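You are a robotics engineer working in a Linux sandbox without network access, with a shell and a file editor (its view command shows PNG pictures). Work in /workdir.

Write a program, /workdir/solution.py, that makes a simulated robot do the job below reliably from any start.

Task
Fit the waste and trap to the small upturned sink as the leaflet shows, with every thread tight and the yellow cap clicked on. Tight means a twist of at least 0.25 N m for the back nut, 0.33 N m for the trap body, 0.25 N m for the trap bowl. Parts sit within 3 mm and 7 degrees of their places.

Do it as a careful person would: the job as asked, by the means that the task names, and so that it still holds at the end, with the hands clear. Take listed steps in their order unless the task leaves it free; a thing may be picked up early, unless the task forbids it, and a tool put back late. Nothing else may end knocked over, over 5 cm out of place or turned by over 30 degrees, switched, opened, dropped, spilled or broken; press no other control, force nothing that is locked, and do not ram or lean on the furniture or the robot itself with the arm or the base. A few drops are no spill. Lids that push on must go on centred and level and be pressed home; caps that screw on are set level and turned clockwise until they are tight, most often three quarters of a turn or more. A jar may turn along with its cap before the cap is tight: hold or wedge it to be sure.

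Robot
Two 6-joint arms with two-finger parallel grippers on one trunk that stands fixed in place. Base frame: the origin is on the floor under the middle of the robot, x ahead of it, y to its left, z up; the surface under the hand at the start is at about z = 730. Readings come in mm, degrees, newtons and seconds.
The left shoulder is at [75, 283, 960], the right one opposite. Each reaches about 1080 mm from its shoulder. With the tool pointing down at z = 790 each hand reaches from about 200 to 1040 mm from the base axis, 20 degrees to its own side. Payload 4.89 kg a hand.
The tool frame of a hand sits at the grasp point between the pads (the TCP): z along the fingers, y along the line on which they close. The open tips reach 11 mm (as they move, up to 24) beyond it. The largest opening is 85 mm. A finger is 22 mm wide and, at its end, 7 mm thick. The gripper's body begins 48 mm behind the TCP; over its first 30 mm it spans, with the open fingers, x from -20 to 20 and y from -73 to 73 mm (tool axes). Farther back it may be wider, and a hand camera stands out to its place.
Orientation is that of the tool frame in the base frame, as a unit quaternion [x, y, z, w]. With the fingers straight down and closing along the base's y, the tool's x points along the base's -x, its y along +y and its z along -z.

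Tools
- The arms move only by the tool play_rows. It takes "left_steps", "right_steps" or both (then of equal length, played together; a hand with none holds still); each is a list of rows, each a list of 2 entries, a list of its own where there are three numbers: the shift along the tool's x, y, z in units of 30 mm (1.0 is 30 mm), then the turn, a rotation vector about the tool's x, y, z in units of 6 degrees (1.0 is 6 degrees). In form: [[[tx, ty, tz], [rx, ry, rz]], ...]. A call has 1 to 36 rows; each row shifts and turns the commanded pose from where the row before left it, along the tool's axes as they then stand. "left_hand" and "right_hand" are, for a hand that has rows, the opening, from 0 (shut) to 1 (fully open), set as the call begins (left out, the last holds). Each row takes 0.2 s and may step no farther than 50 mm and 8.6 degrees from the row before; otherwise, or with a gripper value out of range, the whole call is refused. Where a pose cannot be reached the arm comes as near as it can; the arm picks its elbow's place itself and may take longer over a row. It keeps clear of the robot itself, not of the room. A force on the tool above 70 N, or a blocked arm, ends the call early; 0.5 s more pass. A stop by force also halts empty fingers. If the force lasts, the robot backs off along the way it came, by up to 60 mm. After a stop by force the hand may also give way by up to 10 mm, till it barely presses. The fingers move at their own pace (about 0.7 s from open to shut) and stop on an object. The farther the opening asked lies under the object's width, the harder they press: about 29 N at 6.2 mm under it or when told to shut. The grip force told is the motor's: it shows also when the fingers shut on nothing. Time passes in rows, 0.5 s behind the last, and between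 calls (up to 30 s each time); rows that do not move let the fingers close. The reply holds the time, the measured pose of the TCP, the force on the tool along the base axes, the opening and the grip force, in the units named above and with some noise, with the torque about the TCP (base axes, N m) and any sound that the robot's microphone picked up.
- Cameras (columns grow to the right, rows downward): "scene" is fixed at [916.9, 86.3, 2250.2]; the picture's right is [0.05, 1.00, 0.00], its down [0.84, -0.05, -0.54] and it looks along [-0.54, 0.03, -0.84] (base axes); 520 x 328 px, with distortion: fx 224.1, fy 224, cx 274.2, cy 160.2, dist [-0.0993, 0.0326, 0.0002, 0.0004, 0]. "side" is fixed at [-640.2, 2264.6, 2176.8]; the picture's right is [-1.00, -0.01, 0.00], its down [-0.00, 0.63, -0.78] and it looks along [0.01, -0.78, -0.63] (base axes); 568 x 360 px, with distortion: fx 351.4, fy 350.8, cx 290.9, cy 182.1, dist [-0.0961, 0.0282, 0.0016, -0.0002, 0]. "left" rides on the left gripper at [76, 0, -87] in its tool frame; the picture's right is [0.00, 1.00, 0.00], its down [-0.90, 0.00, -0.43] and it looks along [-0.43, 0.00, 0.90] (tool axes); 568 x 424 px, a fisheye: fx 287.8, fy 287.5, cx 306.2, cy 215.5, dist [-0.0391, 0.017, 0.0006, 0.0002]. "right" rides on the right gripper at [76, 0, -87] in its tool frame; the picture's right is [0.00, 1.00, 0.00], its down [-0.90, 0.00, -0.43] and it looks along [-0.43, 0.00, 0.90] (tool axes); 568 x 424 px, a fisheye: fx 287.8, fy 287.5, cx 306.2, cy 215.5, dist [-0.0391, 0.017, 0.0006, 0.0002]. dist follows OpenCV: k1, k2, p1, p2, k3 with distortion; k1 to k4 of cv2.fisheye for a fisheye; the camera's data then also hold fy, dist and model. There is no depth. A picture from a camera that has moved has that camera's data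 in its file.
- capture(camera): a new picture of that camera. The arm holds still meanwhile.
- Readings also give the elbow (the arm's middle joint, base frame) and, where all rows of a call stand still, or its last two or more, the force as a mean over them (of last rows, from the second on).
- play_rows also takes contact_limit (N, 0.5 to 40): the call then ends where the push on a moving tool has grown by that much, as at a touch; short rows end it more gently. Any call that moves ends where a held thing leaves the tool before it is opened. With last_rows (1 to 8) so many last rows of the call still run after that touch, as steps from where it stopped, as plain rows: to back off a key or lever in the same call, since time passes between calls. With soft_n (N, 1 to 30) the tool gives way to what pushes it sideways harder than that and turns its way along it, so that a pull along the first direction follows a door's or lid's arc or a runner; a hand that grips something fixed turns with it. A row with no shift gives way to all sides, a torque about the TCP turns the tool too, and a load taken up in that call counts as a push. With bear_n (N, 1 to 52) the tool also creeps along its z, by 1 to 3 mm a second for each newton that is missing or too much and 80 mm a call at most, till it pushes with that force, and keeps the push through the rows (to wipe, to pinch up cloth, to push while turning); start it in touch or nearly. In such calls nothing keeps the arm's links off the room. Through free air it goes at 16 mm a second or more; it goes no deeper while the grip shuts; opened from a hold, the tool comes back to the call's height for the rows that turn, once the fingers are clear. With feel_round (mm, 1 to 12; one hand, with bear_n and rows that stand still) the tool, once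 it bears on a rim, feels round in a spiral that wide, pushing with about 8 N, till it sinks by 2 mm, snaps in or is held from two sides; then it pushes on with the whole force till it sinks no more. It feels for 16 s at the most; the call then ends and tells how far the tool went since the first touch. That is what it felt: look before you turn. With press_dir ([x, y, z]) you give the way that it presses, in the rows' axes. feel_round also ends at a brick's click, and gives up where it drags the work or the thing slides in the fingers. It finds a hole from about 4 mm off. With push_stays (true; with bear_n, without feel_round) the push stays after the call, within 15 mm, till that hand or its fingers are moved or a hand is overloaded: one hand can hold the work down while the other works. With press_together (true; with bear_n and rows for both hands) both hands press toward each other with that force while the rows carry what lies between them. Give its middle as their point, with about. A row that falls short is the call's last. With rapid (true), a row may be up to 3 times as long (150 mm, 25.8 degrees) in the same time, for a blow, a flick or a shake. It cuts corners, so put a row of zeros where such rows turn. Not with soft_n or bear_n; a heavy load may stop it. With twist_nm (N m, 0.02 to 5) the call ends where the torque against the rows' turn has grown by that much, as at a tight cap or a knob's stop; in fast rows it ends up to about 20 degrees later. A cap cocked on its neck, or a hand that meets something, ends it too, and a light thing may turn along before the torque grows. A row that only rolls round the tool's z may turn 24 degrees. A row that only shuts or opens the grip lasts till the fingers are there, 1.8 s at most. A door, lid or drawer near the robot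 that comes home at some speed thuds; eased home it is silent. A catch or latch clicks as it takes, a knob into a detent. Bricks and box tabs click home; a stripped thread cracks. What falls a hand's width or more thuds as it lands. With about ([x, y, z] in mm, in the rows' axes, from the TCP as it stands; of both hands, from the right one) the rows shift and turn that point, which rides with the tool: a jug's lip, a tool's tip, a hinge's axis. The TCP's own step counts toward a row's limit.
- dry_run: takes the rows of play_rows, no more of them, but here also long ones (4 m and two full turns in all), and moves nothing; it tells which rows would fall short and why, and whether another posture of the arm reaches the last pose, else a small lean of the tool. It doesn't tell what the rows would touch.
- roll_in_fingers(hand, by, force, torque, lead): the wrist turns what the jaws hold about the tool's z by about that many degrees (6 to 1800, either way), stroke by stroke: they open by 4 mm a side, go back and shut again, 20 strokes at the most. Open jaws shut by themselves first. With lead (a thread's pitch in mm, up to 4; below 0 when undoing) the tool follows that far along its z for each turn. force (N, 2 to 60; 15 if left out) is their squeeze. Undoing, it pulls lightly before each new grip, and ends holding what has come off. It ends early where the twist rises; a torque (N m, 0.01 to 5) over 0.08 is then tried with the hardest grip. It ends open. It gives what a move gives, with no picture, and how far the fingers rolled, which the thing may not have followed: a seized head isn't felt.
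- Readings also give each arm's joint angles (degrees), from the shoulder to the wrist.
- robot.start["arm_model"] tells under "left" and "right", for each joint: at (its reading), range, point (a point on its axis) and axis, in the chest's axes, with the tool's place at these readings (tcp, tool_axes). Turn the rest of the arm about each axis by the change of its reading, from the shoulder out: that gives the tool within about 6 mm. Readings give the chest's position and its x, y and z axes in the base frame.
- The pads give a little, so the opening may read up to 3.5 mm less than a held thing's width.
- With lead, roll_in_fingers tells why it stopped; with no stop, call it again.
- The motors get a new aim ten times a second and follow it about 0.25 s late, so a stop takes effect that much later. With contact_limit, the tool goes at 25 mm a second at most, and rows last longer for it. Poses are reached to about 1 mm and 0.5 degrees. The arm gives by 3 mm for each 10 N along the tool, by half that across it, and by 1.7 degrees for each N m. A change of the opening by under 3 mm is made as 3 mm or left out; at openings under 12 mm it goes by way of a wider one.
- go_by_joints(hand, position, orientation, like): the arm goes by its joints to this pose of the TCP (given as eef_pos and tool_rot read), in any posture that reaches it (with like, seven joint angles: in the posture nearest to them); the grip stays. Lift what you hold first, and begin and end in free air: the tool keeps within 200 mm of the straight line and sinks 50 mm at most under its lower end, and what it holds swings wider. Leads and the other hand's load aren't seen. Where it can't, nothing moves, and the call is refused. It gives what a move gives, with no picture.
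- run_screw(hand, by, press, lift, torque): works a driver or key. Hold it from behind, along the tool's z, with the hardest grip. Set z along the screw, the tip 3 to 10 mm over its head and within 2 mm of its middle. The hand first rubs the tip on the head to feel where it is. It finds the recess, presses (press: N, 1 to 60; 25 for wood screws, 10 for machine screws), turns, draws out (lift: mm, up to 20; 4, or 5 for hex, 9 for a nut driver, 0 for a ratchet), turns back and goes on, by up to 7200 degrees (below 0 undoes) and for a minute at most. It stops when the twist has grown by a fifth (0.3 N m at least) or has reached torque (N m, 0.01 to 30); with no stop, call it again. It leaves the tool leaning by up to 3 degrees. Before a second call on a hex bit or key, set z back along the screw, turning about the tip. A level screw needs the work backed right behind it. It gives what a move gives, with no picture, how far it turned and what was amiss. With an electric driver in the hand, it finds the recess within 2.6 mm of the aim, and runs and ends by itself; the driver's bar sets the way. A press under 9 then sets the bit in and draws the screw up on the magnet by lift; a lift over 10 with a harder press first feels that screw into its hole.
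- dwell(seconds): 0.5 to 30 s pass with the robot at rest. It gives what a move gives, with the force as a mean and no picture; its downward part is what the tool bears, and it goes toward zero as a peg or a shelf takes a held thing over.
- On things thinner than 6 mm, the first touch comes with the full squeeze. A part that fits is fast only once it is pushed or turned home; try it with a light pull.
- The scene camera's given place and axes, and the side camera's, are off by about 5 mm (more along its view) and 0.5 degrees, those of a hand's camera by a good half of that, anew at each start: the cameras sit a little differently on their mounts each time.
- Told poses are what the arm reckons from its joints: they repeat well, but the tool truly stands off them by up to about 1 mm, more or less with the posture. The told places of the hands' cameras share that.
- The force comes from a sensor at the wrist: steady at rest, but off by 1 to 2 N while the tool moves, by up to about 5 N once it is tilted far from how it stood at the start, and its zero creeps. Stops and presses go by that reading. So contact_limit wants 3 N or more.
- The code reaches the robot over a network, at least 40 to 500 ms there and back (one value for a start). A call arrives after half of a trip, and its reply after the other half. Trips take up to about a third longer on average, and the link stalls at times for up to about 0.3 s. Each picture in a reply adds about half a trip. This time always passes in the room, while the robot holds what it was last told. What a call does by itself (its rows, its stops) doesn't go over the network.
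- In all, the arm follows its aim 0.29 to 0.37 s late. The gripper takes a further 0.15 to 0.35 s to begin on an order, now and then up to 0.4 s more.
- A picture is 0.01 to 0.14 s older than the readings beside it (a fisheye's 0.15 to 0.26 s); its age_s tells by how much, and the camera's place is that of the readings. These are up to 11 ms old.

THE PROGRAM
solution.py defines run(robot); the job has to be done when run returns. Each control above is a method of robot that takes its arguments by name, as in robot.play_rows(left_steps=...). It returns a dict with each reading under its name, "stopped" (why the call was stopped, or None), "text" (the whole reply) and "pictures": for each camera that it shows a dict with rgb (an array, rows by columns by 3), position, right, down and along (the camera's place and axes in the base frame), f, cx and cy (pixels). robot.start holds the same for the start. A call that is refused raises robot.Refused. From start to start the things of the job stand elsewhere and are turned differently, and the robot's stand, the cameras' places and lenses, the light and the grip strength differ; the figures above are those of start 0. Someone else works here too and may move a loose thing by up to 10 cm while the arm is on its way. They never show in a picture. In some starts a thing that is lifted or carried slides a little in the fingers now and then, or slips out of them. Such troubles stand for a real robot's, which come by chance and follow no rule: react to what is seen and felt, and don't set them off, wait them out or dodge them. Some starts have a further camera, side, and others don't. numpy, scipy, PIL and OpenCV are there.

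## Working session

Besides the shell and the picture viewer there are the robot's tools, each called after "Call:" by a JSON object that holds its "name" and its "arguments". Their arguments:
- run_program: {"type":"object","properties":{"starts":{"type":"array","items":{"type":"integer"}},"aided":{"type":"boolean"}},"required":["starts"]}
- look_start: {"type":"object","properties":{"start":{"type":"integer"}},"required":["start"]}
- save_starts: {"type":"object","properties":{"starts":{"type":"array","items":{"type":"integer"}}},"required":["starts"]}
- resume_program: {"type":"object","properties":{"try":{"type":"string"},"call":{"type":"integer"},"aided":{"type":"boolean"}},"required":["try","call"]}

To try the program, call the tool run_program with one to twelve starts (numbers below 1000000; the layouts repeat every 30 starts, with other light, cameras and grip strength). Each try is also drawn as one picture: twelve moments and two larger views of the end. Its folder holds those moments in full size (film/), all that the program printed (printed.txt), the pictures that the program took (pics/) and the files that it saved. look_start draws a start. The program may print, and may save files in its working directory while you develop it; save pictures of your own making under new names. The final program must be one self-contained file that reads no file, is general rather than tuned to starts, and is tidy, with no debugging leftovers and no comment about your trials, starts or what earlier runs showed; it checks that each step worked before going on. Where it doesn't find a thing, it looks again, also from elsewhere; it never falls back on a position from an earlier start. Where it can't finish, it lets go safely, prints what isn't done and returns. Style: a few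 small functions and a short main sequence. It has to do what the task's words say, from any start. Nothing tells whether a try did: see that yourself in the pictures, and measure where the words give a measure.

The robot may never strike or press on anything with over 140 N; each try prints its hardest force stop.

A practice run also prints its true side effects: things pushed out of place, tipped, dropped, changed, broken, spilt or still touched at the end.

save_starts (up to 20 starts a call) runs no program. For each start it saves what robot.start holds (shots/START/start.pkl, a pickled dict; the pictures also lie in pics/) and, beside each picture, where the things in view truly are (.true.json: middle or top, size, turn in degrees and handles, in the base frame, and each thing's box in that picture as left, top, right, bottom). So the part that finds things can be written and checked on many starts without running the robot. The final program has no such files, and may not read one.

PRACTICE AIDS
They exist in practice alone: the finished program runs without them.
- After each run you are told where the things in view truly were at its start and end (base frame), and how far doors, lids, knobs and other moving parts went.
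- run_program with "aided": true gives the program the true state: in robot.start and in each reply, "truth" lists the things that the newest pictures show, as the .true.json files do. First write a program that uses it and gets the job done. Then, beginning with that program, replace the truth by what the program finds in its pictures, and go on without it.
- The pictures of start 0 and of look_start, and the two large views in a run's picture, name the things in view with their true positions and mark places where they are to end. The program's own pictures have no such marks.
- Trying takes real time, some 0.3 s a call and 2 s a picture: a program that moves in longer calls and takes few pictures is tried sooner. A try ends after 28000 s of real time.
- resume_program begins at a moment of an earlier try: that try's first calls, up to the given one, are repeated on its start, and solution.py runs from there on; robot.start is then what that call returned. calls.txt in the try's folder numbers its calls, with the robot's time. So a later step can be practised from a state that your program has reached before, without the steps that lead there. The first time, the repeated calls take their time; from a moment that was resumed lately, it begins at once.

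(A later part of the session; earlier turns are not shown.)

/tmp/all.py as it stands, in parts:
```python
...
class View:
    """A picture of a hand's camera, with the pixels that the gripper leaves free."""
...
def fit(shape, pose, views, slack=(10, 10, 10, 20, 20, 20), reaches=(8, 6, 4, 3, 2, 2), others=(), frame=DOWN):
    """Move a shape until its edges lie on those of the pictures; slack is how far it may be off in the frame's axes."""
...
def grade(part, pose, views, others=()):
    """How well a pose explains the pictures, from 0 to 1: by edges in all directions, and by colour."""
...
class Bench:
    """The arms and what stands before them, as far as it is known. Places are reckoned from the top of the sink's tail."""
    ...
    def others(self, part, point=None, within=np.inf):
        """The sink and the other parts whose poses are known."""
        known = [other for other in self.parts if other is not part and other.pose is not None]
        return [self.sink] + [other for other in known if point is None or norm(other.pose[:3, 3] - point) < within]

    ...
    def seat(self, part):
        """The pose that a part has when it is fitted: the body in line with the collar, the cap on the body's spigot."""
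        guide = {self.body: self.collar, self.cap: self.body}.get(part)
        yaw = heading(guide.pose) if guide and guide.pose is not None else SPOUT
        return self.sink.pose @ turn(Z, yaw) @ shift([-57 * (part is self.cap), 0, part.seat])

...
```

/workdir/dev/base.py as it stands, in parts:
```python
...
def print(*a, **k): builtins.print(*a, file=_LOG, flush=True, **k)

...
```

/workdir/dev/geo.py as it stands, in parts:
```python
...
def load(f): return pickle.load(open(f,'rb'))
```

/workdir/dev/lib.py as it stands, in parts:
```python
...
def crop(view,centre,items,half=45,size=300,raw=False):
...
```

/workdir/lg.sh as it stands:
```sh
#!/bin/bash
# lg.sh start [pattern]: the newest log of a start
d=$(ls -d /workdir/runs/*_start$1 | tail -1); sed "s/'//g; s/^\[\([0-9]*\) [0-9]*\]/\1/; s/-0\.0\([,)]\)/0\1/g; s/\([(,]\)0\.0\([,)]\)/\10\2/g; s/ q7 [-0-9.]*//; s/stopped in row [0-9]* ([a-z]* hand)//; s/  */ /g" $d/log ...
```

Call:
{"name": "run_program", "arguments": {"starts": [1,2,3,7,9,13,14,15,16,24,26,27], "aided": true}}

```text
start 1: the program ran to its end; ended at 1002 s after 400 calls; force stops 0; side effects: none; picture: runs/040_start1/film.png
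truly, at the start (base frame, mm): rubber washer middle [520.0, 220.0, 751.0], turned -90.0 degrees; overflow collar middle [631.0, 220.0, 751.0], turned 0.0 degrees; rubber washer middle [520.0, 305.0, 751.0], turned -90.0 degrees; tail seal middle [765.0, 231.0, 745.0], turned 100.0 degrees; dip tube middle [753.0, -237.0, 775.0], turned -111.0 degrees; trap seal middle [720.0, -150.0, 751.0], turned -90.0 degrees; back nut middle [563.0, 396.0, 737.0], turned 13.0 degrees; trap body middle [475.0, -263.0, 766.0], turned -90.0 degrees; trap bowl middle [644.0, -234.0, 764.0], turned 175.0 degrees; blanking cap middle [570.0, -283.0, 749.0], turned 148.0 degrees; small upturned sink middle [620.0, 35.0, 811.0], turned -90.0 degrees; wooden parts board middle [620.0, 35.0, 742.0], turned -90.0 degrees
truly, at the end (base frame, mm): rubber washer middle [620.0, 37.0, 820.0], turned -75.0 degrees; overflow collar middle [620.0, 21.0, 834.0], turned -91.0 degrees; rubber washer middle [621.0, 37.0, 847.0], turned -109.0 degrees; tail seal middle [621.0, 37.0, 880.0], turned 104.0 degrees; dip tube middle [753.0, -237.0, 775.0], turned -111.0 degrees; trap seal middle [720.0, -150.0, 751.0], turned -90.0 degrees; back nut middle [621.0, 37.0, 857.0], turned 74.0 degrees; trap body middle [484.0, -256.0, 766.0], turned -69.0 degrees; trap bowl middle [644.0, -234.0, 764.0], turned 175.0 degrees; blanking cap middle [570.0, -283.0, 749.0], turned 148.0 degrees
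Not fitted: trap body, dip tube, trap seal, trap bowl, yellow cap (a pose is out of the right arm's reach).

start 2: the program ran to its end; ended at 1790 s after 767 calls; force stops 0; side effects: none; picture: runs/040_start2/film.png
truly, at the start (base frame, mm): rubber washer middle [370.0, 120.0, 751.0], turned -90.0 degrees; overflow collar middle [481.0, 120.0, 751.0], turned 0.0 degrees; rubber washer middle [370.0, 205.0, 751.0], turned -90.0 degrees; tail seal middle [571.0, 120.0, 745.0], turned -2.0 degrees; dip tube middle [353.0, -436.0, 744.0], turned -180.0 degrees; trap seal middle [570.0, -250.0, 751.0], turned -90.0 degrees; back nut middle [489.0, 283.0, 742.0], turned -28.0 degrees; trap body middle [370.0, -289.0, 773.0], turned -90.0 degrees; trap bowl middle [475.0, -250.0, 764.0], turned -90.0 degrees; blanking cap middle [511.0, -402.0, 739.0], turned -90.0 degrees; waste leaflet middle [798.0, -100.0, 863.0], turned -73.0 degrees; small upturned sink middle [470.0, -65.0, 811.0], turned -90.0 degrees; wooden parts board middle [470.0, -65.0, 742.0], turned -90.0 degrees
truly, at the end (base frame, mm): rubber washer middle [466.0, -64.0, 847.0], turned 175.0 degrees; overflow collar middle [465.0, -80.0, 834.0], turned -91.0 degrees; rubber washer middle [466.0, -65.0, 820.0], turned -138.0 degrees; tail seal middle [465.0, -64.0, 880.0], turned -21.0 degrees; dip tube middle [462.0, -64.0, 926.0], turned -117.0 degrees; trap seal middle [456.0, -61.0, 932.0], turned -51.0 degrees; back nut middle [465.0, -64.0, 857.0], turned 169.0 degrees; trap body middle [465.0, -61.0, 903.0], turned -90.0 degrees; trap bowl middle [475.0, -250.0, 764.0], turned -90.0 degrees; blanking cap middle [511.0, -402.0, 739.0], turned -90.0 degrees
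Not fitted: trap seal, trap bowl, yellow cap (the trap seal was not found).

start 3: the program ran to its end; ended at 1671 s after 710 calls; force stops 0; side effects: none; picture: runs/040_start3/film.png
truly, at the start (base frame, mm): rubber washer middle [470.0, 120.0, 751.0], turned -90.0 degrees; overflow collar middle [591.0, 138.0, 751.0], turned -88.0 degrees; rubber washer middle [470.0, 205.0, 751.0], turned -90.0 degrees; tail seal middle [661.0, 114.0, 745.0], turned 43.0 degrees; dip tube middle [752.0, -140.0, 754.0], turned -20.0 degrees; trap seal middle [670.0, -250.0, 751.0], turned -90.0 degrees; back nut middle [633.0, 251.0, 747.0], turned 26.0 degrees; trap body middle [457.0, -271.0, 767.0], turned -180.0 degrees; trap bowl middle [571.0, -371.0, 764.0], turned 11.0 degrees; blanking cap middle [637.0, -384.0, 749.0], turned -8.0 degrees; small upturned sink middle [570.0, -65.0, 811.0], turned -90.0 degrees; wooden parts board middle [570.0, -65.0, 742.0], turned -90.0 degrees; waste leaflet middle [876.0, -148.0, 863.0], turned -94.0 degrees
truly, at the end (base frame, mm): rubber washer middle [571.0, -64.0, 820.0], turned -108.0 degrees; overflow collar middle [571.0, -79.0, 834.0], turned -89.0 degrees; rubber washer middle [570.0, -64.0, 877.0], turned -73.0 degrees; tail seal middle [661.0, 114.0, 745.0], turned 43.0 degrees; dip tube middle [752.0, -140.0, 754.0], turned -18.0 degrees; trap seal middle [670.0, -250.0, 751.0], turned -90.0 degrees; back nut middle [633.0, 251.0, 747.0], turned 26.0 degrees; trap body middle [457.0, -271.0, 767.0], turned -180.0 degrees; trap bowl middle [571.0, -371.0, 764.0], turned 11.0 degrees; blanking cap middle [637.0, -384.0, 749.0], turned -8.0 degrees
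Not fitted: upper washer, back nut, tail seal, trap body, dip tube, trap seal, trap bowl, yellow cap (the upper washer was not found).

start 7: the program ran to its end; ended at 1210 s after 541 calls; force stops 0; side effects: none; picture: runs/040_start7/film.png
truly, at the start (base frame, mm): rubber washer middle [370.0, 220.0, 751.0], turned -90.0 degrees; overflow collar middle [484.0, 220.0, 751.0], turned -159.0 degrees; rubber washer middle [370.0, 305.0, 751.0], turned -90.0 degrees; tail seal middle [616.0, 256.0, 745.0], turned -115.0 degrees; dip tube middle [656.0, -245.0, 744.0], turned -97.0 degrees; trap seal middle [570.0, -150.0, 751.0], turned -90.0 degrees; back nut middle [515.0, 341.0, 747.0], turned -13.0 degrees; trap body middle [347.0, -183.0, 767.0], turned 61.0 degrees; trap bowl middle [475.0, -150.0, 764.0], turned -90.0 degrees; blanking cap middle [448.0, -323.0, 739.0], turned 90.0 degrees; small upturned sink middle [470.0, 35.0, 811.0], turned -90.0 degrees; waste leaflet middle [778.0, 6.0, 863.0], turned -89.0 degrees; wooden parts board middle [470.0, 35.0, 742.0], turned -90.0 degrees
truly, at the end (base frame, mm): rubber washer middle [469.0, 24.0, 820.0], turned -92.0 degrees; overflow collar middle [469.0, 9.0, 834.0], turned -91.0 degrees; rubber washer middle [469.0, 24.0, 847.0], turned -32.0 degrees; tail seal middle [468.0, 24.0, 880.0], turned -123.0 degrees; dip tube middle [469.0, 24.0, 925.0], turned -46.0 degrees; trap seal middle [572.0, -199.0, 750.0], turned -92.0 degrees; back nut middle [469.0, 24.0, 857.0], turned 114.0 degrees; trap body middle [469.0, 28.0, 903.0], turned -90.0 degrees; trap bowl middle [473.0, -161.0, 764.0], turned -91.0 degrees; blanking cap middle [448.0, -323.0, 739.0],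 turned 90.0 degrees
Not fitted: trap seal, trap bowl, yellow cap (there is no room to take the trap seal).

start 9: the program ran to its end; ended at 1165 s after 512 calls; force stops 0; side effects: none; picture: runs/040_start9/film.png
truly, at the start (base frame, mm): rubber washer middle [370.0, 120.0, 751.0], turned -90.0 degrees; overflow collar middle [522.0, 153.0, 751.0], turned 114.0 degrees; rubber washer middle [370.0, 205.0, 751.0], turned -90.0 degrees; tail seal middle [625.0, 136.0, 743.0], turned 104.0 degrees; dip tube middle [658.0, -113.0, 744.0], turned -90.0 degrees; trap seal middle [570.0, -250.0, 751.0], turned -90.0 degrees; back nut middle [508.0, 245.0, 747.0], turned -91.0 degrees; trap body middle [399.0, -264.0, 767.0], turned -38.0 degrees; trap bowl middle [597.0, -408.0, 759.0], turned 137.0 degrees; blanking cap middle [522.0, -409.0, 739.0], turned -78.0 degrees; small upturned sink middle [470.0, -65.0, 811.0], turned -90.0 degrees; wooden parts board middle [470.0, -65.0, 742.0], turned -90.0 degrees; waste leaflet middle [794.0, -24.0, 863.0], turned -88.0 degrees
truly, at the end (base frame, mm): rubber washer middle [466.0, -63.0, 820.0], turned -78.0 degrees; overflow collar middle [466.0, -77.0, 834.0], turned -92.0 degrees; rubber washer middle [467.0, -62.0, 847.0], turned -79.0 degrees; tail seal middle [467.0, -62.0, 880.0], turned 107.0 degrees; dip tube middle [658.0, -113.0, 744.0], turned -90.0 degrees; trap seal middle [570.0, -250.0, 751.0], turned -90.0 degrees; back nut middle [466.0, -62.0, 857.0], turned 10.0 degrees; trap body middle [467.0, -59.0, 903.0], turned -92.0 degrees; trap bowl middle [597.0, -409.0, 759.0], turned 137.0 degrees; blanking cap middle [522.0, -409.0, 739.0], turned -78.0 degrees
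Not fitted: dip tube, trap seal, trap bowl, yellow cap (there is no room to take the dip tube).

start 13: the program ran to its end; ended at 1923 s after 798 calls; force stops 0; side effects: none; picture: runs/040_start13/film.png
truly, at the start (base frame, mm): rubber washer middle [320.0, 170.0, 751.0], turned -90.0 degrees; overflow collar middle [431.0, 170.0, 751.0], turned 0.0 degrees; rubber washer middle [320.0, 255.0, 751.0], turned -90.0 degrees; tail seal middle [538.0, 192.0, 745.0], turned 93.0 degrees; dip tube middle [495.0, -329.0, 775.0], turned -176.0 degrees; trap seal middle [520.0, -200.0, 751.0], turned -90.0 degrees; back nut middle [350.0, 339.0, 737.0], turned 163.0 degrees; trap body middle [321.0, -345.0, 765.0], turned 150.0 degrees; trap bowl middle [315.0, -200.0, 764.0], turned -94.0 degrees; blanking cap middle [590.0, -113.0, 741.0], turned 96.0 degrees; small upturned sink middle [420.0, -15.0, 811.0], turned -90.0 degrees; waste leaflet middle [745.0, -41.0, 863.0], turned -95.0 degrees; wooden parts board middle [420.0, -15.0, 742.0], turned -90.0 degrees; palm brush middle [630.0, 725.0, 774.0], turned 90.0 degrees
truly, at the end (base frame, mm): rubber washer middle [419.0, -17.0, 847.0], turned -97.0 degrees; overflow collar middle [420.0, -32.0, 834.0], turned -93.0 degrees; rubber washer middle [419.0, -17.0, 820.0], turned -78.0 degrees; dip tube middle [423.0, -18.0, 926.0], turned 178.0 degrees; trap seal middle [430.0, -19.0, 931.0], turned -91.0 degrees; back nut middle [420.0, -17.0, 857.0], turned -8.0 degrees; trap body middle [420.0, -13.0, 903.0], turned -94.0 degrees; trap bowl middle [315.0, -200.0, 764.0], turned -94.0 degrees
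Not fitted: trap seal, trap bowl, yellow cap (the trap seal was not found).

start 14: the program ran to its end; ended at 1690 s after 637 calls; force stops 0; side effects: none; picture: runs/040_start14/film.png
truly, at the start (base frame, mm): rubber washer middle [470.0, 120.0, 751.0], turned -90.0 degrees; overflow collar middle [638.0, 160.0, 751.0], turned -95.0 degrees; rubber washer middle [470.0, 205.0, 751.0], turned -90.0 degrees; tail seal middle [709.0, 161.0, 745.0], turned -11.0 degrees; dip tube middle [688.0, -417.0, 765.0], turned 104.0 degrees; trap seal middle [670.0, -250.0, 751.0], turned -90.0 degrees; back nut middle [489.0, 283.0, 737.0], turned -67.0 degrees; trap body middle [470.0, -290.0, 773.0], turned -90.0 degrees; trap bowl middle [598.0, -281.0, 764.0], turned -84.0 degrees; blanking cap middle [453.0, -423.0, 739.0], turned 171.0 degrees; small upturned sink middle [570.0, -65.0, 811.0], turned -90.0 degrees; wooden parts board middle [570.0, -65.0, 742.0], turned -90.0 degrees
truly, at the end (base frame, mm): rubber washer middle [573.0, -63.0, 847.0], turned -78.0 degrees; overflow collar middle [575.0, -78.0, 834.0], turned -83.0 degrees; rubber washer middle [573.0, -63.0, 820.0], turned -117.0 degrees; tail seal middle [709.0, 161.0, 745.0], turned -11.0 degrees; dip tube middle [688.0, -417.0, 765.0], turned 104.0 degrees; trap seal middle [670.0, -250.0, 751.0], turned -90.0 degrees; back nut middle [489.0, 283.0, 737.0], turned -67.0 degrees; trap body middle [470.0, -290.0, 773.0], turned -90.0 degrees; trap bowl middle [598.0, -281.0, 764.0], turned -84.0 degrees; blanking cap middle [453.0, -423.0, 739.0], turned 171.0 degrees
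Not fitted: upper washer, back nut, tail seal, trap body, dip tube, trap seal, trap bowl, yellow cap (the upper washer was not found).

start 15: the program ran to its end; ended at 1554 s after 650 calls; force stops 0; side effects: none; picture: runs/040_start15/film.png
truly, at the start (base frame, mm): rubber washer middle [470.0, 220.0, 751.0], turned -90.0 degrees; overflow collar middle [581.0, 220.0, 751.0], turned 0.0 degrees; rubber washer middle [470.0, 305.0, 751.0], turned -90.0 degrees; tail seal middle [676.0, 223.0, 745.0], turned 93.0 degrees; dip tube middle [473.0, -347.0, 744.0], turned -2.0 degrees; trap seal middle [670.0, -150.0, 751.0], turned -90.0 degrees; back nut middle [571.0, 400.0, 737.0], turned 32.0 degrees; trap body middle [470.0, -190.0, 773.0], turned -90.0 degrees; trap bowl middle [594.0, -312.0, 759.0], turned -176.0 degrees; blanking cap middle [762.0, -196.0, 739.0], turned -91.0 degrees; small upturned sink middle [570.0, 35.0, 811.0], turned -90.0 degrees; wooden parts board middle [570.0, 35.0, 742.0], turned -90.0 degrees
truly, at the end (base frame, mm): rubber washer middle [570.0, 36.0, 847.0], turned -159.0 degrees; overflow collar middle [572.0, 20.0, 834.0], turned -82.0 degrees; rubber washer middle [570.0, 36.0, 820.0], turned -70.0 degrees; tail seal middle [676.0, 223.0, 745.0], turned 93.0 degrees; dip tube middle [473.0, -347.0, 744.0], turned -2.0 degrees; trap seal middle [670.0, -150.0, 751.0], turned -90.0 degrees; back nut middle [571.0, 400.0, 737.0], turned 32.0 degrees; trap body middle [470.0, -189.0, 773.0], turned -90.0 degrees; trap bowl middle [594.0, -313.0, 759.0], turned -176.0 degrees; blanking cap middle [762.0, -196.0, 739.0], turned -91.0 degrees
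Not fitted: upper washer, back nut, tail seal, trap body, dip tube, trap seal, trap bowl, yellow cap (the upper washer was not found).

start 16: the program ran to its end; ended at 118 s after 48 calls; force stops 0; side effects: none; picture: runs/040_start16/film.png
truly, at the start (base frame, mm): rubber washer middle [520.0, 220.0, 751.0], turned -90.0 degrees; overflow collar middle [631.0, 220.0, 751.0], turned 0.0 degrees; rubber washer middle [520.0, 305.0, 751.0], turned -90.0 degrees; tail seal middle [763.0, 205.0, 745.0], turned -147.0 degrees; dip tube middle [586.0, -322.0, 765.0], turned -79.0 degrees; trap seal middle [720.0, -150.0, 751.0], turned -90.0 degrees; back nut middle [562.0, 399.0, 737.0], turned -103.0 degrees; trap body middle [471.0, -152.0, 766.0], turned -17.0 degrees; trap bowl middle [625.0, -150.0, 764.0], turned -90.0 degrees; blanking cap middle [675.0, -321.0, 739.0], turned -170.0 degrees; small upturned sink middle [620.0, 35.0, 811.0], turned -90.0 degrees; wooden parts board middle [620.0, 35.0, 742.0], turned -90.0 degrees
truly, at the end (base frame, mm): rubber washer middle [520.0, 220.0, 751.0], turned -90.0 degrees; overflow collar middle [631.0, 220.0, 751.0], turned 0.0 degrees; rubber washer middle [520.0, 305.0, 751.0], turned -90.0 degrees; tail seal middle [763.0, 205.0, 745.0], turned -147.0 degrees; dip tube middle [586.0, -322.0, 765.0], turned -79.0 degrees; trap seal middle [720.0, -150.0, 751.0], turned -90.0 degrees; back nut middle [562.0, 399.0, 737.0], turned -103.0 degrees; trap body middle [471.0, -152.0, 766.0], turned -17.0 degrees; trap bowl middle [625.0, -150.0, 764.0], turned -90.0 degrees; blanking cap middle [675.0, -321.0, 739.0], turned -170.0 degrees; small upturned sink middle [620.0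, 35.0, 811.0], turned -90.0 degrees; wooden parts board middle [620.0, 35.0, 742.0], turned -90.0 degrees; waste leaflet middle [944.0, 78.0, 863.0], turned -79.0 degrees
Not fitted: lower washer, overflow collar, upper washer, back nut, tail seal, trap body, dip tube, trap seal, trap bowl, yellow cap (the right arm fell short).

start 24: the program ran to its end; ended at 569 s after 245 calls; force stops 0; side effects: none; picture: runs/040_start24/film.png
truly, at the start (base frame, mm): rubber washer middle [520.0, 70.0, 751.0], turned -90.0 degrees; overflow collar middle [683.0, 83.0, 751.0], turned -18.0 degrees; rubber washer middle [520.0, 155.0, 751.0], turned -90.0 degrees; tail seal middle [768.0, 84.0, 745.0], turned -17.0 degrees; dip tube middle [551.0, -315.0, 775.0], turned -159.0 degrees; trap seal middle [720.0, -300.0, 751.0], turned -90.0 degrees; back nut middle [671.0, 235.0, 737.0], turned -20.0 degrees; trap body middle [592.0, -469.0, 760.0], turned 8.0 degrees; trap bowl middle [640.0, -358.0, 764.0], turned -160.0 degrees; blanking cap middle [510.0, -456.0, 741.0], turned 174.0 degrees; small upturned sink middle [620.0, -115.0, 811.0], turned -90.0 degrees; wooden parts board middle [620.0, -115.0, 742.0], turned -90.0 degrees
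truly, at the end (base frame, mm): rubber washer middle [620.0, -115.0, 847.0], turned -33.0 degrees; overflow collar middle [621.0, -130.0, 834.0], turned -91.0 degrees; rubber washer middle [621.0, -116.0, 820.0], turned -91.0 degrees; tail seal middle [620.0, -114.0, 880.0], turned -29.0 degrees; dip tube middle [551.0, -315.0, 775.0], turned -159.0 degrees; trap seal middle [720.0, -300.0, 751.0], turned -90.0 degrees; back nut middle [620.0, -115.0, 857.0], turned 13.0 degrees; trap body middle [592.0, -469.0, 760.0], turned 8.0 degrees; trap bowl middle [640.0, -358.0, 764.0], turned -160.0 degrees; blanking cap middle [510.0, -456.0, 741.0], turned 174.0 degrees
Not fitted: trap body, dip tube, trap seal, trap bowl, yellow cap (the left arm fell short).

start 26: the program ran to its end; ended at 1532 s after 624 calls; force stops 0; side effects: none; picture: runs/040_start26/film.png
truly, at the start (base frame, mm): rubber washer middle [470.0, 220.0, 751.0], turned -90.0 degrees; overflow collar middle [581.0, 220.0, 751.0], turned 0.0 degrees; rubber washer middle [470.0, 305.0, 751.0], turned -90.0 degrees; tail seal middle [675.0, 265.0, 745.0], turned -90.0 degrees; dip tube middle [753.0, 14.0, 753.0], turned 96.0 degrees; trap seal middle [670.0, -150.0, 751.0], turned -90.0 degrees; back nut middle [659.0, 349.0, 747.0], turned 154.0 degrees; trap body middle [487.0, -215.0, 767.0], turned -139.0 degrees; trap bowl middle [686.0, -314.0, 759.0], turned -33.0 degrees; blanking cap middle [573.0, -148.0, 749.0], turned 164.0 degrees; small upturned sink middle [570.0, 35.0, 811.0], turned -90.0 degrees; wooden parts board middle [570.0, 35.0, 742.0], turned -90.0 degrees
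truly, at the end (base frame, mm): rubber washer middle [574.0, 34.0, 820.0], turned -89.0 degrees; overflow collar middle [574.0, 18.0, 834.0], turned -88.0 degrees; rubber washer middle [572.0, 34.0, 847.0], turned -152.0 degrees; tail seal middle [675.0, 265.0, 745.0], turned -90.0 degrees; dip tube middle [753.0, 14.0, 753.0], turned 96.0 degrees; trap seal middle [670.0, -150.0, 751.0], turned -90.0 degrees; back nut middle [659.0, 349.0, 747.0], turned 154.0 degrees; trap body middle [487.0, -215.0, 767.0], turned -139.0 degrees; trap bowl middle [686.0, -314.0, 759.0], turned -33.0 degrees; blanking cap middle [573.0, -148.0, 749.0], turned 164.0 degrees
Not fitted: upper washer, back nut, tail seal, trap body, dip tube, trap seal, trap bowl, yellow cap (the upper washer was not found).

start 27: the program ran to its end; ended at 1438 s after 611 calls; force stops 0; side effects: none; picture: runs/040_start27/film.png
truly, at the start (base frame, mm): rubber washer middle [420.0, 220.0, 751.0], turned -90.0 degrees; overflow collar middle [586.0, 239.0, 751.0], turned -90.0 degrees; rubber washer middle [420.0, 305.0, 751.0], turned -90.0 degrees; tail seal middle [647.0, 211.0, 745.0], turned 88.0 degrees; dip tube middle [646.0, -284.0, 775.0], turned -95.0 degrees; trap seal middle [620.0, -150.0, 751.0], turned -90.0 degrees; back nut middle [564.0, 364.0, 745.0], turned -102.0 degrees; trap body middle [431.0, -269.0, 767.0], turned -39.0 degrees; trap bowl middle [503.0, -148.0, 764.0], turned -55.0 degrees; blanking cap middle [525.0, -299.0, 741.0], turned -155.0 degrees; small upturned sink middle [520.0, 35.0, 811.0], turned -90.0 degrees; wooden parts board middle [520.0, 35.0, 742.0], turned -90.0 degrees; waste leaflet middle [811.0, 89.0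, 863.0], turned -96.0 degrees
truly, at the end (base frame, mm): rubber washer middle [519.0, 36.0, 820.0], turned -165.0 degrees; overflow collar middle [518.0, 20.0, 834.0], turned -90.0 degrees; rubber washer middle [518.0, 35.0, 847.0], turned -92.0 degrees; tail seal middle [519.0, 36.0, 880.0], turned 88.0 degrees; dip tube middle [519.0, 35.0, 925.0], turned -95.0 degrees; trap seal middle [619.0, -235.0, 742.0], turned -84.0 degrees; back nut middle [518.0, 35.0, 857.0], turned 113.0 degrees; trap body middle [518.0, 39.0, 903.0], turned -90.0 degrees; trap bowl middle [503.0, -148.0, 764.0], turned -55.0 degrees; blanking cap middle [525.0, -299.0, 741.0], turned -155.0 degrees
Not fitted: trap seal, trap bowl, yellow cap (stopped in row 4 (right hand): the held thing left the tool; the commanded pose is now the measured one).
```

```bash
cd /workdir; for s in 16 24 1; do echo "# $s"; ./lg.sh $s . 150 | grep -v survey | tail -7; done; for s in 3 14 15 26; do echo "# $s"; ./lg.sh $s . 130 | sed -n '/DONE overflow/,$p' | grep -v survey | head -12; done
```

```text
# 16
 File "solution.py", line 735, in go
 arm.reach(line(arm.aim, first) + across + line(last, goal), opening)
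 ~~~~~~~~~^^^^^^^^^^^^^^^^^^^^^^^^^^^^^^^^^^^^^^^^^^^^^^^^^^^^^^^^^^^
 File "solution.py", line 619, in reach
 raise Trouble("the %s arm fell short" % self.side)
<run_path>.Trouble: the right arm fell short
48 END robot time 118.4
# 24
233 lowered short 2.4 (0.6,0.8,3.9) t0 err(-0.7,0.2,0) tt0
241 work moved (0,0.3) err (0.3,0.1) sinkyaw -90 collar -90.9 true -91
241 examine tail seal v75 0.64 (0.5,0.8,-1.1) t1 err(0.2,-0.8,0) tt0 mis(0.2,1.4,1.2,0)
241 == DONE tail seal
242 !! TROUBLE in go the left arm fell short
244 !! TROUBLE in let_go the left arm fell short
245 END robot time 568.9
# 1
389 !! TROUBLE in go a pose is out of the right arms reach
397 examine trap body v135 0.60 (-135.0,-293.9,-113.0) t91 y-49 err(0.3,-0.1,1.8) tt90 ty-69 
397 plan seat_goals none
397 plan table_goals open 58 room 7.5 tilt 46 yaw 23 -> (-110,-260,-109) tilt 45 yaw -0 room 7.5
397 !! TROUBLE in go a pose is out of the right arms reach
399 !! TROUBLE in install a pose is out of the right arms reach
400 END robot time 1001.5
# 3
123 == DONE overflow collar
129 examine upper washer v52 0.61 (-100.3,269.8,-128.9) t0 err(0.5,0.3,2.1) tt0 
129 plan seat_goals open 73 room 3.0 tilt 0 yaw 30 -> (0,1,-35) tilt 0 yaw 45 room 2.3
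135 picked w 58.1 (-100.7,271.3,-103.7) t0 err(1.1,0.7,0.3) tt3
137 in hand v54 w 58.1 slid (0.8,0,-0.4) (0,-1.1,0) (-2.1,-0.8,16.9) t1 err(0.7,0.7,0.9) tt3
139 lowered short 29.6 (0.1,1.5,-5.4) t0 err(0,0.9,-2.4) tt15
141 {bear_n: 8, feel_round: 4} 2 (0.2,1.2,-22.2) F (0.7,-0.7,-1.2) Tz 0.04 w 56.9 : it sank and bears again, or is held from two s
150 examine upper washer v57 0.23 NONE 
169 examine upper washer v66 0.08 NONE 
187 examine upper washer v75 0.07 NONE 
207 examine upper washer v84 0.09 NONE 
207 !! TROUBLE in locate the upper washer was not found
# 14
123 == DONE overflow collar
129 examine upper washer v55 0.58 (-99.9,184.8,-130.5) t0 err(-0.5,-0.4,0.2) tt0 
129 plan seat_goals open 73 room 3.0 tilt 0 yaw -46 -> (0,0,-35) tilt 0 yaw -30 room 2.3
135 picked w 57.2 (-100.3,184.9,-105.6) t0 err(0.1,-0.2,-1.0) tt2
137 in hand v57 w 56.8 slid (-0.1,0,-0.9) (0,-2.4,0) (0.7,0.5,18.2) t3 err(0,-0.7,-6.1) tt1
139 lowered short 30.8 (0.7,0.2,-4.2) t0 err(0,0.1,-5.5) tt0
141 {bear_n: 8, feel_round: 4} 2 (3.5,2.7,-39.9) F (-3.0,6.6,7.9) Tz -0.05 w 56.4 
150 examine upper washer v60 0.36 NONE 
175 examine upper washer v72 0.34 NONE 
195 examine upper washer v81 0.00 NONE 
195 !! TROUBLE in locate the upper washer was not found
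236 !! TROUBLE in locate the upper washer was not found
# 15
123 == DONE overflow collar
129 examine upper washer v55 0.60 (-100.2,184.9,-128.7) t0 err(0.7,0.5,1.6) tt0 
129 plan seat_goals open 73 room 3.0 tilt 0 yaw 29 -> (0,0,-35) tilt 0 yaw -45 room 2.2
135 picked w 57.6 (-100.8,184.9,-103.8) t0 err(0.1,0.6,0.5) tt1
137 in hand v57 w 57.6 slid (0.1,0,-0.5) (0,-1.3,0) (-0.5,-0.6,16.1) t1 err(0.4,1.1,0.4) tt1
139 lowered short 28.7 (-0.2,0.2,-6.3) t0 err(0.7,0.9,0) tt8
141 {bear_n: 8, feel_round: 4} 2 (0.4,0.8,-40.1) F (-5.2,0.9,6.5) Tz -0.07 w 56.4 
150 examine upper washer v60 0.27 NONE 
169 examine upper washer v69 0.02 NONE 
195 !! TROUBLE in locate the upper washer was not found
209 examine upper washer v87 0.03 NONE 
235 examine upper washer v99 0.00 NONE 
# 26
111 == DONE overflow collar
117 examine upper washer v49 0.63 (-99.6,270.0,-130.5) t0 err(1.6,-0.2,0.7) tt0 
117 plan seat_goals open 73 room 3.0 tilt 0 yaw -0 -> (0,0,-35) tilt 0 yaw -60 room 2.3
123 picked w 56.8 (-100.1,270.3,-105.5) t0 err(1.1,0.1,0.7) tt0
125 in hand v51 w 56.8 slid (0.3,0,-0.4) (0,-0.9,0) (-0.7,0.7,16.6) t1 err(0.5,-0.5,0.8) tt0
127 lowered short 36.4 (1.0,0.2,1.4) t0 err(1.2,0,0.6) tt2
129 {bear_n: 8, feel_round: 4} 2 (4.9,-3.0,-37.5) F (4.2,5.3,6.6) Tz 0.01 w 56.3 
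138 examine upper washer v54 0.38 (3.8,-1.5,-59.2) t6 err(1.0,-0.7,3.0) tt0 
138 plan seat_goals none
138 plan table_goals none
139 plan seat_goals none
139 plan table_goals none
```

```bash
cd /workdir && tail -3 runs/040_start16/calls.txt | cut -c1-250; ./lg.sh 16 . 150 | grep -v survey | head -8;  tail -4 runs/040_start24/calls.txt | cut -c1-250; for s in 2 13 7 27; do echo "# $s"; ./lg.sh $s . 130 | sed -n '/DONE dip/,$p' | grep -v survey | head -16; done
```

```text
46 116.0 s capture
47 117.4 s play_rows
48 118.4 s play_rows
23 cal 10 start (-1.2,-0.8,-2.7) (620.2,34.8,881.7) mount (-2.8,1.8,-1.6) grade 0.66 [[620.0, 35.0, 811.0]]
47 !! TROUBLE in go the right arm fell short
48 !! TROUBLE in go the right arm fell short
48 Traceback (most recent call last):
 File "solution.py", line 1376, in run
 _run(_Robot(robot))
 ~~~~^^^^^^^^^^^^^^^
 File "solution.py", line 1268, in run
242 562.9 s play_rows
243 563.8 s play_rows
244 564.7 s play_rows
245 568.9 s play_rows
# 2
382 == DONE dip tube
388 examine trap seal v104 0.53 (100.1,-185.3,-130.5) t0 err(0.1,-0.2,0.6) tt0 
388 plan near_goals open 73 room 3.0 tilt 0 yaw -60 -> (100,-275,-130) tilt 0 yaw -60 room 7.5
394 {} 5 (99.6,-232.1,-103.9) F (-0.2,0.7,0.2) Tz 0.01 w 55.6 : the held 
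402 examine trap seal v108 0.55 (98.4,-231.8,-125.1) t2 err(-0.6,0.2,1.0) tt2 
402 plan near_goals open 73 room 3.7 tilt 0 yaw 75 -> (20,-277,-125) tilt 0 yaw 75 room 8.6
416 examine trap seal v112 0.60 (20.3,-277.6,-139.5) t0 err(0.3,-0.6,0.6) tt0 
416 plan seat_goals open 73 room 3.7 tilt 0 yaw -30 -> (-5,1,80) tilt 0 yaw 0 room 8.6
424 {bear_n: 2.5} 3 (20.2,-277.7,-118.2) F (0.2,0.6,0.2) Tz 0.0 w 34.9 : the held 
426 picked w 26.9 (20.0,-277.9,-115.1) t0 err(0,-0.8,0) tt0
427 in hand v113 w 26.9 slid (0,0.0,0) (0,0,0) (-3.5,0.9,94.8) t0 err(-0.4,-1.1,-0.1) tt0
429 lowered short -0.4 (-4.5,0.9,80.1) t0 err(-0.4,-1.1,0.2) tt0
437 work moved (0,0) err (-0.5,0.9) sinkyaw -93 collar -93.5 true -91
437 examine trap seal v116 0.52 (-6.6,3.7,52.4) t18 err(0.4,-0.2,0.4) tt21 mis(3.5,10.4,18.5,0)
449 pressed True (-4.5,0.9,42.0) t0 err(5.5,-4.1,-8.9) tt28
455 work moved (-0.2,0.3) err (0.3,0.2) sinkyaw -93 collar -93.8 true -91
# 13
378 == DONE dip tube
384 examine trap seal v104 0.56 (100.4,-185.4,-130.5) t0 err(0.7,-0.4,0.4) tt0 
384 plan near_goals open 73 room 3.0 tilt 0 yaw -45 -> (10,-185,-130) tilt 0 yaw -45 room 8.6
390 {} 5 (64.0,-184.8,-105.0) F (0.7,-0.2,-0.5) Tz -0.01 w 55.9 : the held 
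398 examine trap seal v108 0.09 NONE 
410 examine trap seal v114 0.57 (63.8,-184.8,-130.7) t16 err(0,0.1,1.2) tt16 
416 examine trap seal v117 0.57 (64.0,-184.8,-130.4) t16 err(0.2,0.1,1.5) tt16 
416 plan near_goals open 73 room 3.7 tilt 0 yaw 0 -> (-6,-185,-130) tilt 0 yaw 0 room 8.6
430 examine trap seal v121 0.59 (-4.7,-186.7,-139.5) t0 err(0.5,0.3,0.4) tt0 
430 plan seat_goals open 73 room 3.7 tilt 0 yaw -0 -> (-0,-1,80) tilt 0 yaw -0 room 8.6
437 {bear_n: 2.5} 3 (-4.7,-186.6,-119.2) F (0.8,-0.2,-0.5) Tz 0.0 w 43.3 : the held 
440 picked w 27.4 (-4.3,-187.1,-115.3) t0 err(0.9,0.8,-0.4) tt0
441 in hand v122 w 27.4 slid (0,0.0,0) (0,0.0,0) (-0.6,-0.6,94.9) t0 err(1.6,0.3,-0.2) tt0
443 lowered short -0.9 (0,-1.3,79.6) t0 err(1.2,0.6,-0.5) tt0
451 work moved (0,0.3) err (-0.1,1.1) sinkyaw -92 collar -94.0 true -93
451 examine trap seal v125 0.51 (-0.7,-4.2,51.2) t19 err(0.6,-0.3,0.1) tt19 mis(3.3,9.2,19.1,0)
# 7
399 == DONE dip tube
405 examine trap seal v109 0.50 (100.0,-185.0,-130.5) t0 err(0.3,-0.3,0.6) tt0 
405 plan near_goals open 73 room 3.0 tilt 0 yaw 0 -> (100,-275,-130) tilt 0 yaw 0 room 5.0
411 {} 5 (99.3,-275.0,-118.2) F (1.0,0.7,0.3) Tz 0.01 w 56.8 : the held 
419 examine trap seal v113 0.09 NONE 
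431 examine trap seal v119 0.45 (101.3,-234.1,-129.0) t15 err(-0.4,-0.5,3.1) tt16 
437 examine trap seal v122 0.47 (101.6,-234.1,-130.0) t16 err(0,-0.4,2.1) tt16 
437 plan near_goals none
438 plan near_goals none
438 !! TROUBLE in bring there is no room to take the trap seal
447 examine trap seal v125 0.47 (101.4,-233.9,-130.1) t15 err(-0.2,-0.3,2.0) tt16 
447 plan near_goals none
448 plan near_goals none
448 !! TROUBLE in bring there is no room to take the trap seal
457 examine trap seal v128 0.46 (101.4,-234.0,-130.1) t15 err(-0.3,-0.4,2.0) tt16 
457 plan near_goals none
# 27
398 == DONE dip tube
404 examine trap seal v109 0.56 (100.1,-185.3,-130.5) t0 err(0.7,0.7,0.4) tt0 
404 plan near_goals open 73 room 2.9 tilt 0 yaw -60 -> (100,-275,-130) tilt 0 yaw -60 room 7.5
410 {} 5 (100.4,-275.7,-120.8) F (-0.1,0.5,0.3) Tz 0.01 w 57.3 : the held 
418 examine trap seal v113 0.58 (99.2,-274.0,-138.7) t0 err(0.8,1.0,1.2) tt0 
418 plan seat_goals open 73 room 3.7 tilt 0 yaw 15 -> (-2,1,80) tilt 0 yaw -0 room 8.6
428 {} 4 (99.3,-274.0,-98.6) F (-0.1,0.3,0.5) Tz -0.01 w 36.0 : the held 
428 !! TROUBLE in pick_up : the held thing left the tool; the commanded pose is now the measured one
436 examine trap seal v117 0.58 (99.8,-272.3,-138.5) t1 err(0.4,0.8,1.4) tt0 
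436 plan seat_goals open 73 room 3.7 tilt 0 yaw 45 -> (-2,1,80) tilt 1 yaw 0 room 8.6
446 {} 4 (99.1,-272.3,-98.6) F (-1.0,0.9,-0.2) Tz -0.03 w 46.1 : the held 
446 !! TROUBLE in pick_up : the held thing left the tool; the commanded pose is now the measured one
454 examine trap seal v121 0.59 (99.1,-271.2,-138.9) t0 err(0.7,0.9,1.0) tt0 
454 plan seat_goals open 73 room 3.7 tilt 0 yaw 45 -> (-2,1,80) tilt 0 yaw -0 room 8.6
464 {} 4 (99.7,-271.3,-98.2) F (0,-0.3,0) Tz -0.03 w 46.3 : the held 
464 !! TROUBLE in pick_up : the held thing left the tool; the commanded pose is now the measured one
```

```bash
cd /workdir && cat dev/lib.py | head -60; cat dev/t_dbg.py | head -30
```

```text
import sys, pickle, glob, time
sys.path.insert(0,'/workdir/dev')
_src=''.join(open(f).read() for f in sorted(glob.glob('/workdir/src/*.py')))
open('/tmp/all.py','w').write(_src)
exec(compile(_src,'/tmp/all.py','exec'))
from geo import grid, save, bright, load
np.set_printoptions(precision=2,suppress=True,linewidth=200)
STARTS=[0,2,31,33,34,35,37,38,39,43,44,54,56,57]
def mk(v,mount=np.eye(4)): return View(v['pic'],v['pose'],v['w'],mount)
def tr(d,name): return [t for t in d['truth'] if t['name']==name][0]
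def crop(view,centre,items,half=45,size=300,raw=False):
    c=view.project(np.array(centre,float)); h=half*view.lens['f']/norm(centre-view.eye); k=size/(2*h)
    M=np.array([[k,0,size/2-k*c[0]],[0,k,size/2-k*c[1]]])
    im=np.clip(view.lens['rgb']/np.percentile(view.lens['rgb'],99)*255,0,255)*(0.6+0.4*view.free[...,None])
    im=cv2.warpAffine(im.astype(np.uint8),M,(size,size),flags=cv2.INTER_CUBIC)
    for shape,pose in items:
        for p in view.outline(shape,pose)[1]@M[:,:2].T+M[:,2]:
            cv2.circle(im,(int(p[0]*16),int(p[1]*16)),16,(255,0,255),-1,cv2.LINE_AA,4)
    return im
from t_search import *
F=load('/workdir/data/found.pkl')
for n,name in [(39,'trap body'),(54,'dip tube'),(39,'dip tube')]:
    d=load(f'/workdir/data/{n}.pkl'); S=cal[n,'left'][1][:3,3]; sink=Part('sink',SINK,(0,0,0),pose=shift(S))
    def level(p):
        r=p-S; return np.where((abs(r[...,0])<150)&(abs(r[...,1])<320),740.,730.)
    p=[p for p in kit() if p.name==name][0]; T=F[n][name][1]
    V=[mk(v,cal[n,'right'][0]) for v in d['views'] if v['tag']=='survey' and v['side']=='right']
    q=fit(p.shape,T,V); print(n,name,'true fit',(q-T)[:3,3],grade(p,q,V,[sink]),plausible(p,q,level,[sink]),best_shift(p,q,np.zeros((1,3)),V,[sink])[0])
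    spot=T[:3,3].copy(); spot[2]=level(spot)
    shifts = lattice([-27] * 2, [27] * 2).reshape(-1, 3); shifts[:, 2] = level(spot + shifts) - spot[2]
    for s,r in ranked(best_shift(p, shift(spot) @ rest, shifts, V, [sink]) for rest in resting_turns(p))[:5]:
        print('  ',round(s,2),(r-T)[:3,3],rotation_vector(inv(T)@r))
    r=search(p,V,[spot],level,[sink]); print([round(x[0],2) for x in r[:5]],(r[0][1]-T)[:3,3])
    places=lattice(S+[-185,-460,0],S+[210,0,0],3.); places[...,2]=level(places)
    for sp in likely_spots(p,V,places,[sink],8):
        shifts[:, 2] = level(sp + shifts) - sp[2]
        print((sp-S).round()[:2],round(ranked(best_shift(p, shift(sp) @ rest, shifts, V, [sink]) for rest in resting_turns(p))[0][0],2),end='; ')
    print(T[:3,3]-S)
```

```bash
cd /workdir && cat >> dev/lib.py <<'E'
class _FakeRobot:
    def __init__(s): s.start=load(glob.glob('/workdir/shots/*/start.pkl')[0]); s.Refused=Exception
def replay(run, ns):
    """bench and views from a run's views.pkl"""
    V={v['n']:v for v in load(f'/workdir/runs/{run}/views.pkl')}; v=V[ns[-1]]
    b=Bench(_FakeRobot()); b.sink.pose=v['sink']; b.stands.pose=V[min(max(V),30)]['sink']
    for p in b.parts: p.pose=v['parts'][p.name]
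    b.arm=b.arms[v['side']=='right']
    views=[View(dict(V[n]['lens'],rgb=cv2.imdecode(V[n]['jpg'],-1)),V[n]['pose'],V[n]['w'],V[n]['mount']) for n in ns]
    return b,views,v['truth']
def strip(rows,name):
    cv2.imwrite(name,np.vstack([np.hstack(r) for r in rows])[...,::-1])
E
cat > dev/t_w.py <<'E'
from lib import *
rows=[]
for run,ns in (('040_start15',(58,59,60)),('040_start3',(55,56,57))):
    b,V,T=replay(run,ns); p=b.parts[2]; s=np.array(T['small upturned sink'][0]['centre']); print(s[:2]-b.sink.pose[:2,3], [(t['centre'],t['tilt']) for t in T['rubber washer']])
    pose=b.seat(p); pose[:2,3]=s[:2]
    print(grade(p,pose,V,b.others(p)), grade(p,fit(p.shape,pose,V,others=b.others(p)),V,b.others(p)))
    rows.append([crop(v,pose[:3,3],[(p.shape,pose)]*(k==1),50,280) for k,v in enumerate(V)])
strip(rows,'/tmp/a.png')
E
cd dev && OMP_NUM_THREADS=1 python3 t_w.py
```

```text
[-0.95  0.31] [([570.0, 36.0, 847.0], 0), ([570.0, 36.0, 820.0], 0)]
0.3322807948916687 0.5250269217388733
[-0.91 -0.38] [([571.0, -64.0, 820.0], 0), ([570.0, -64.0, 877.0], 15)]
0.19515745353545957 0.20779242691728242
```

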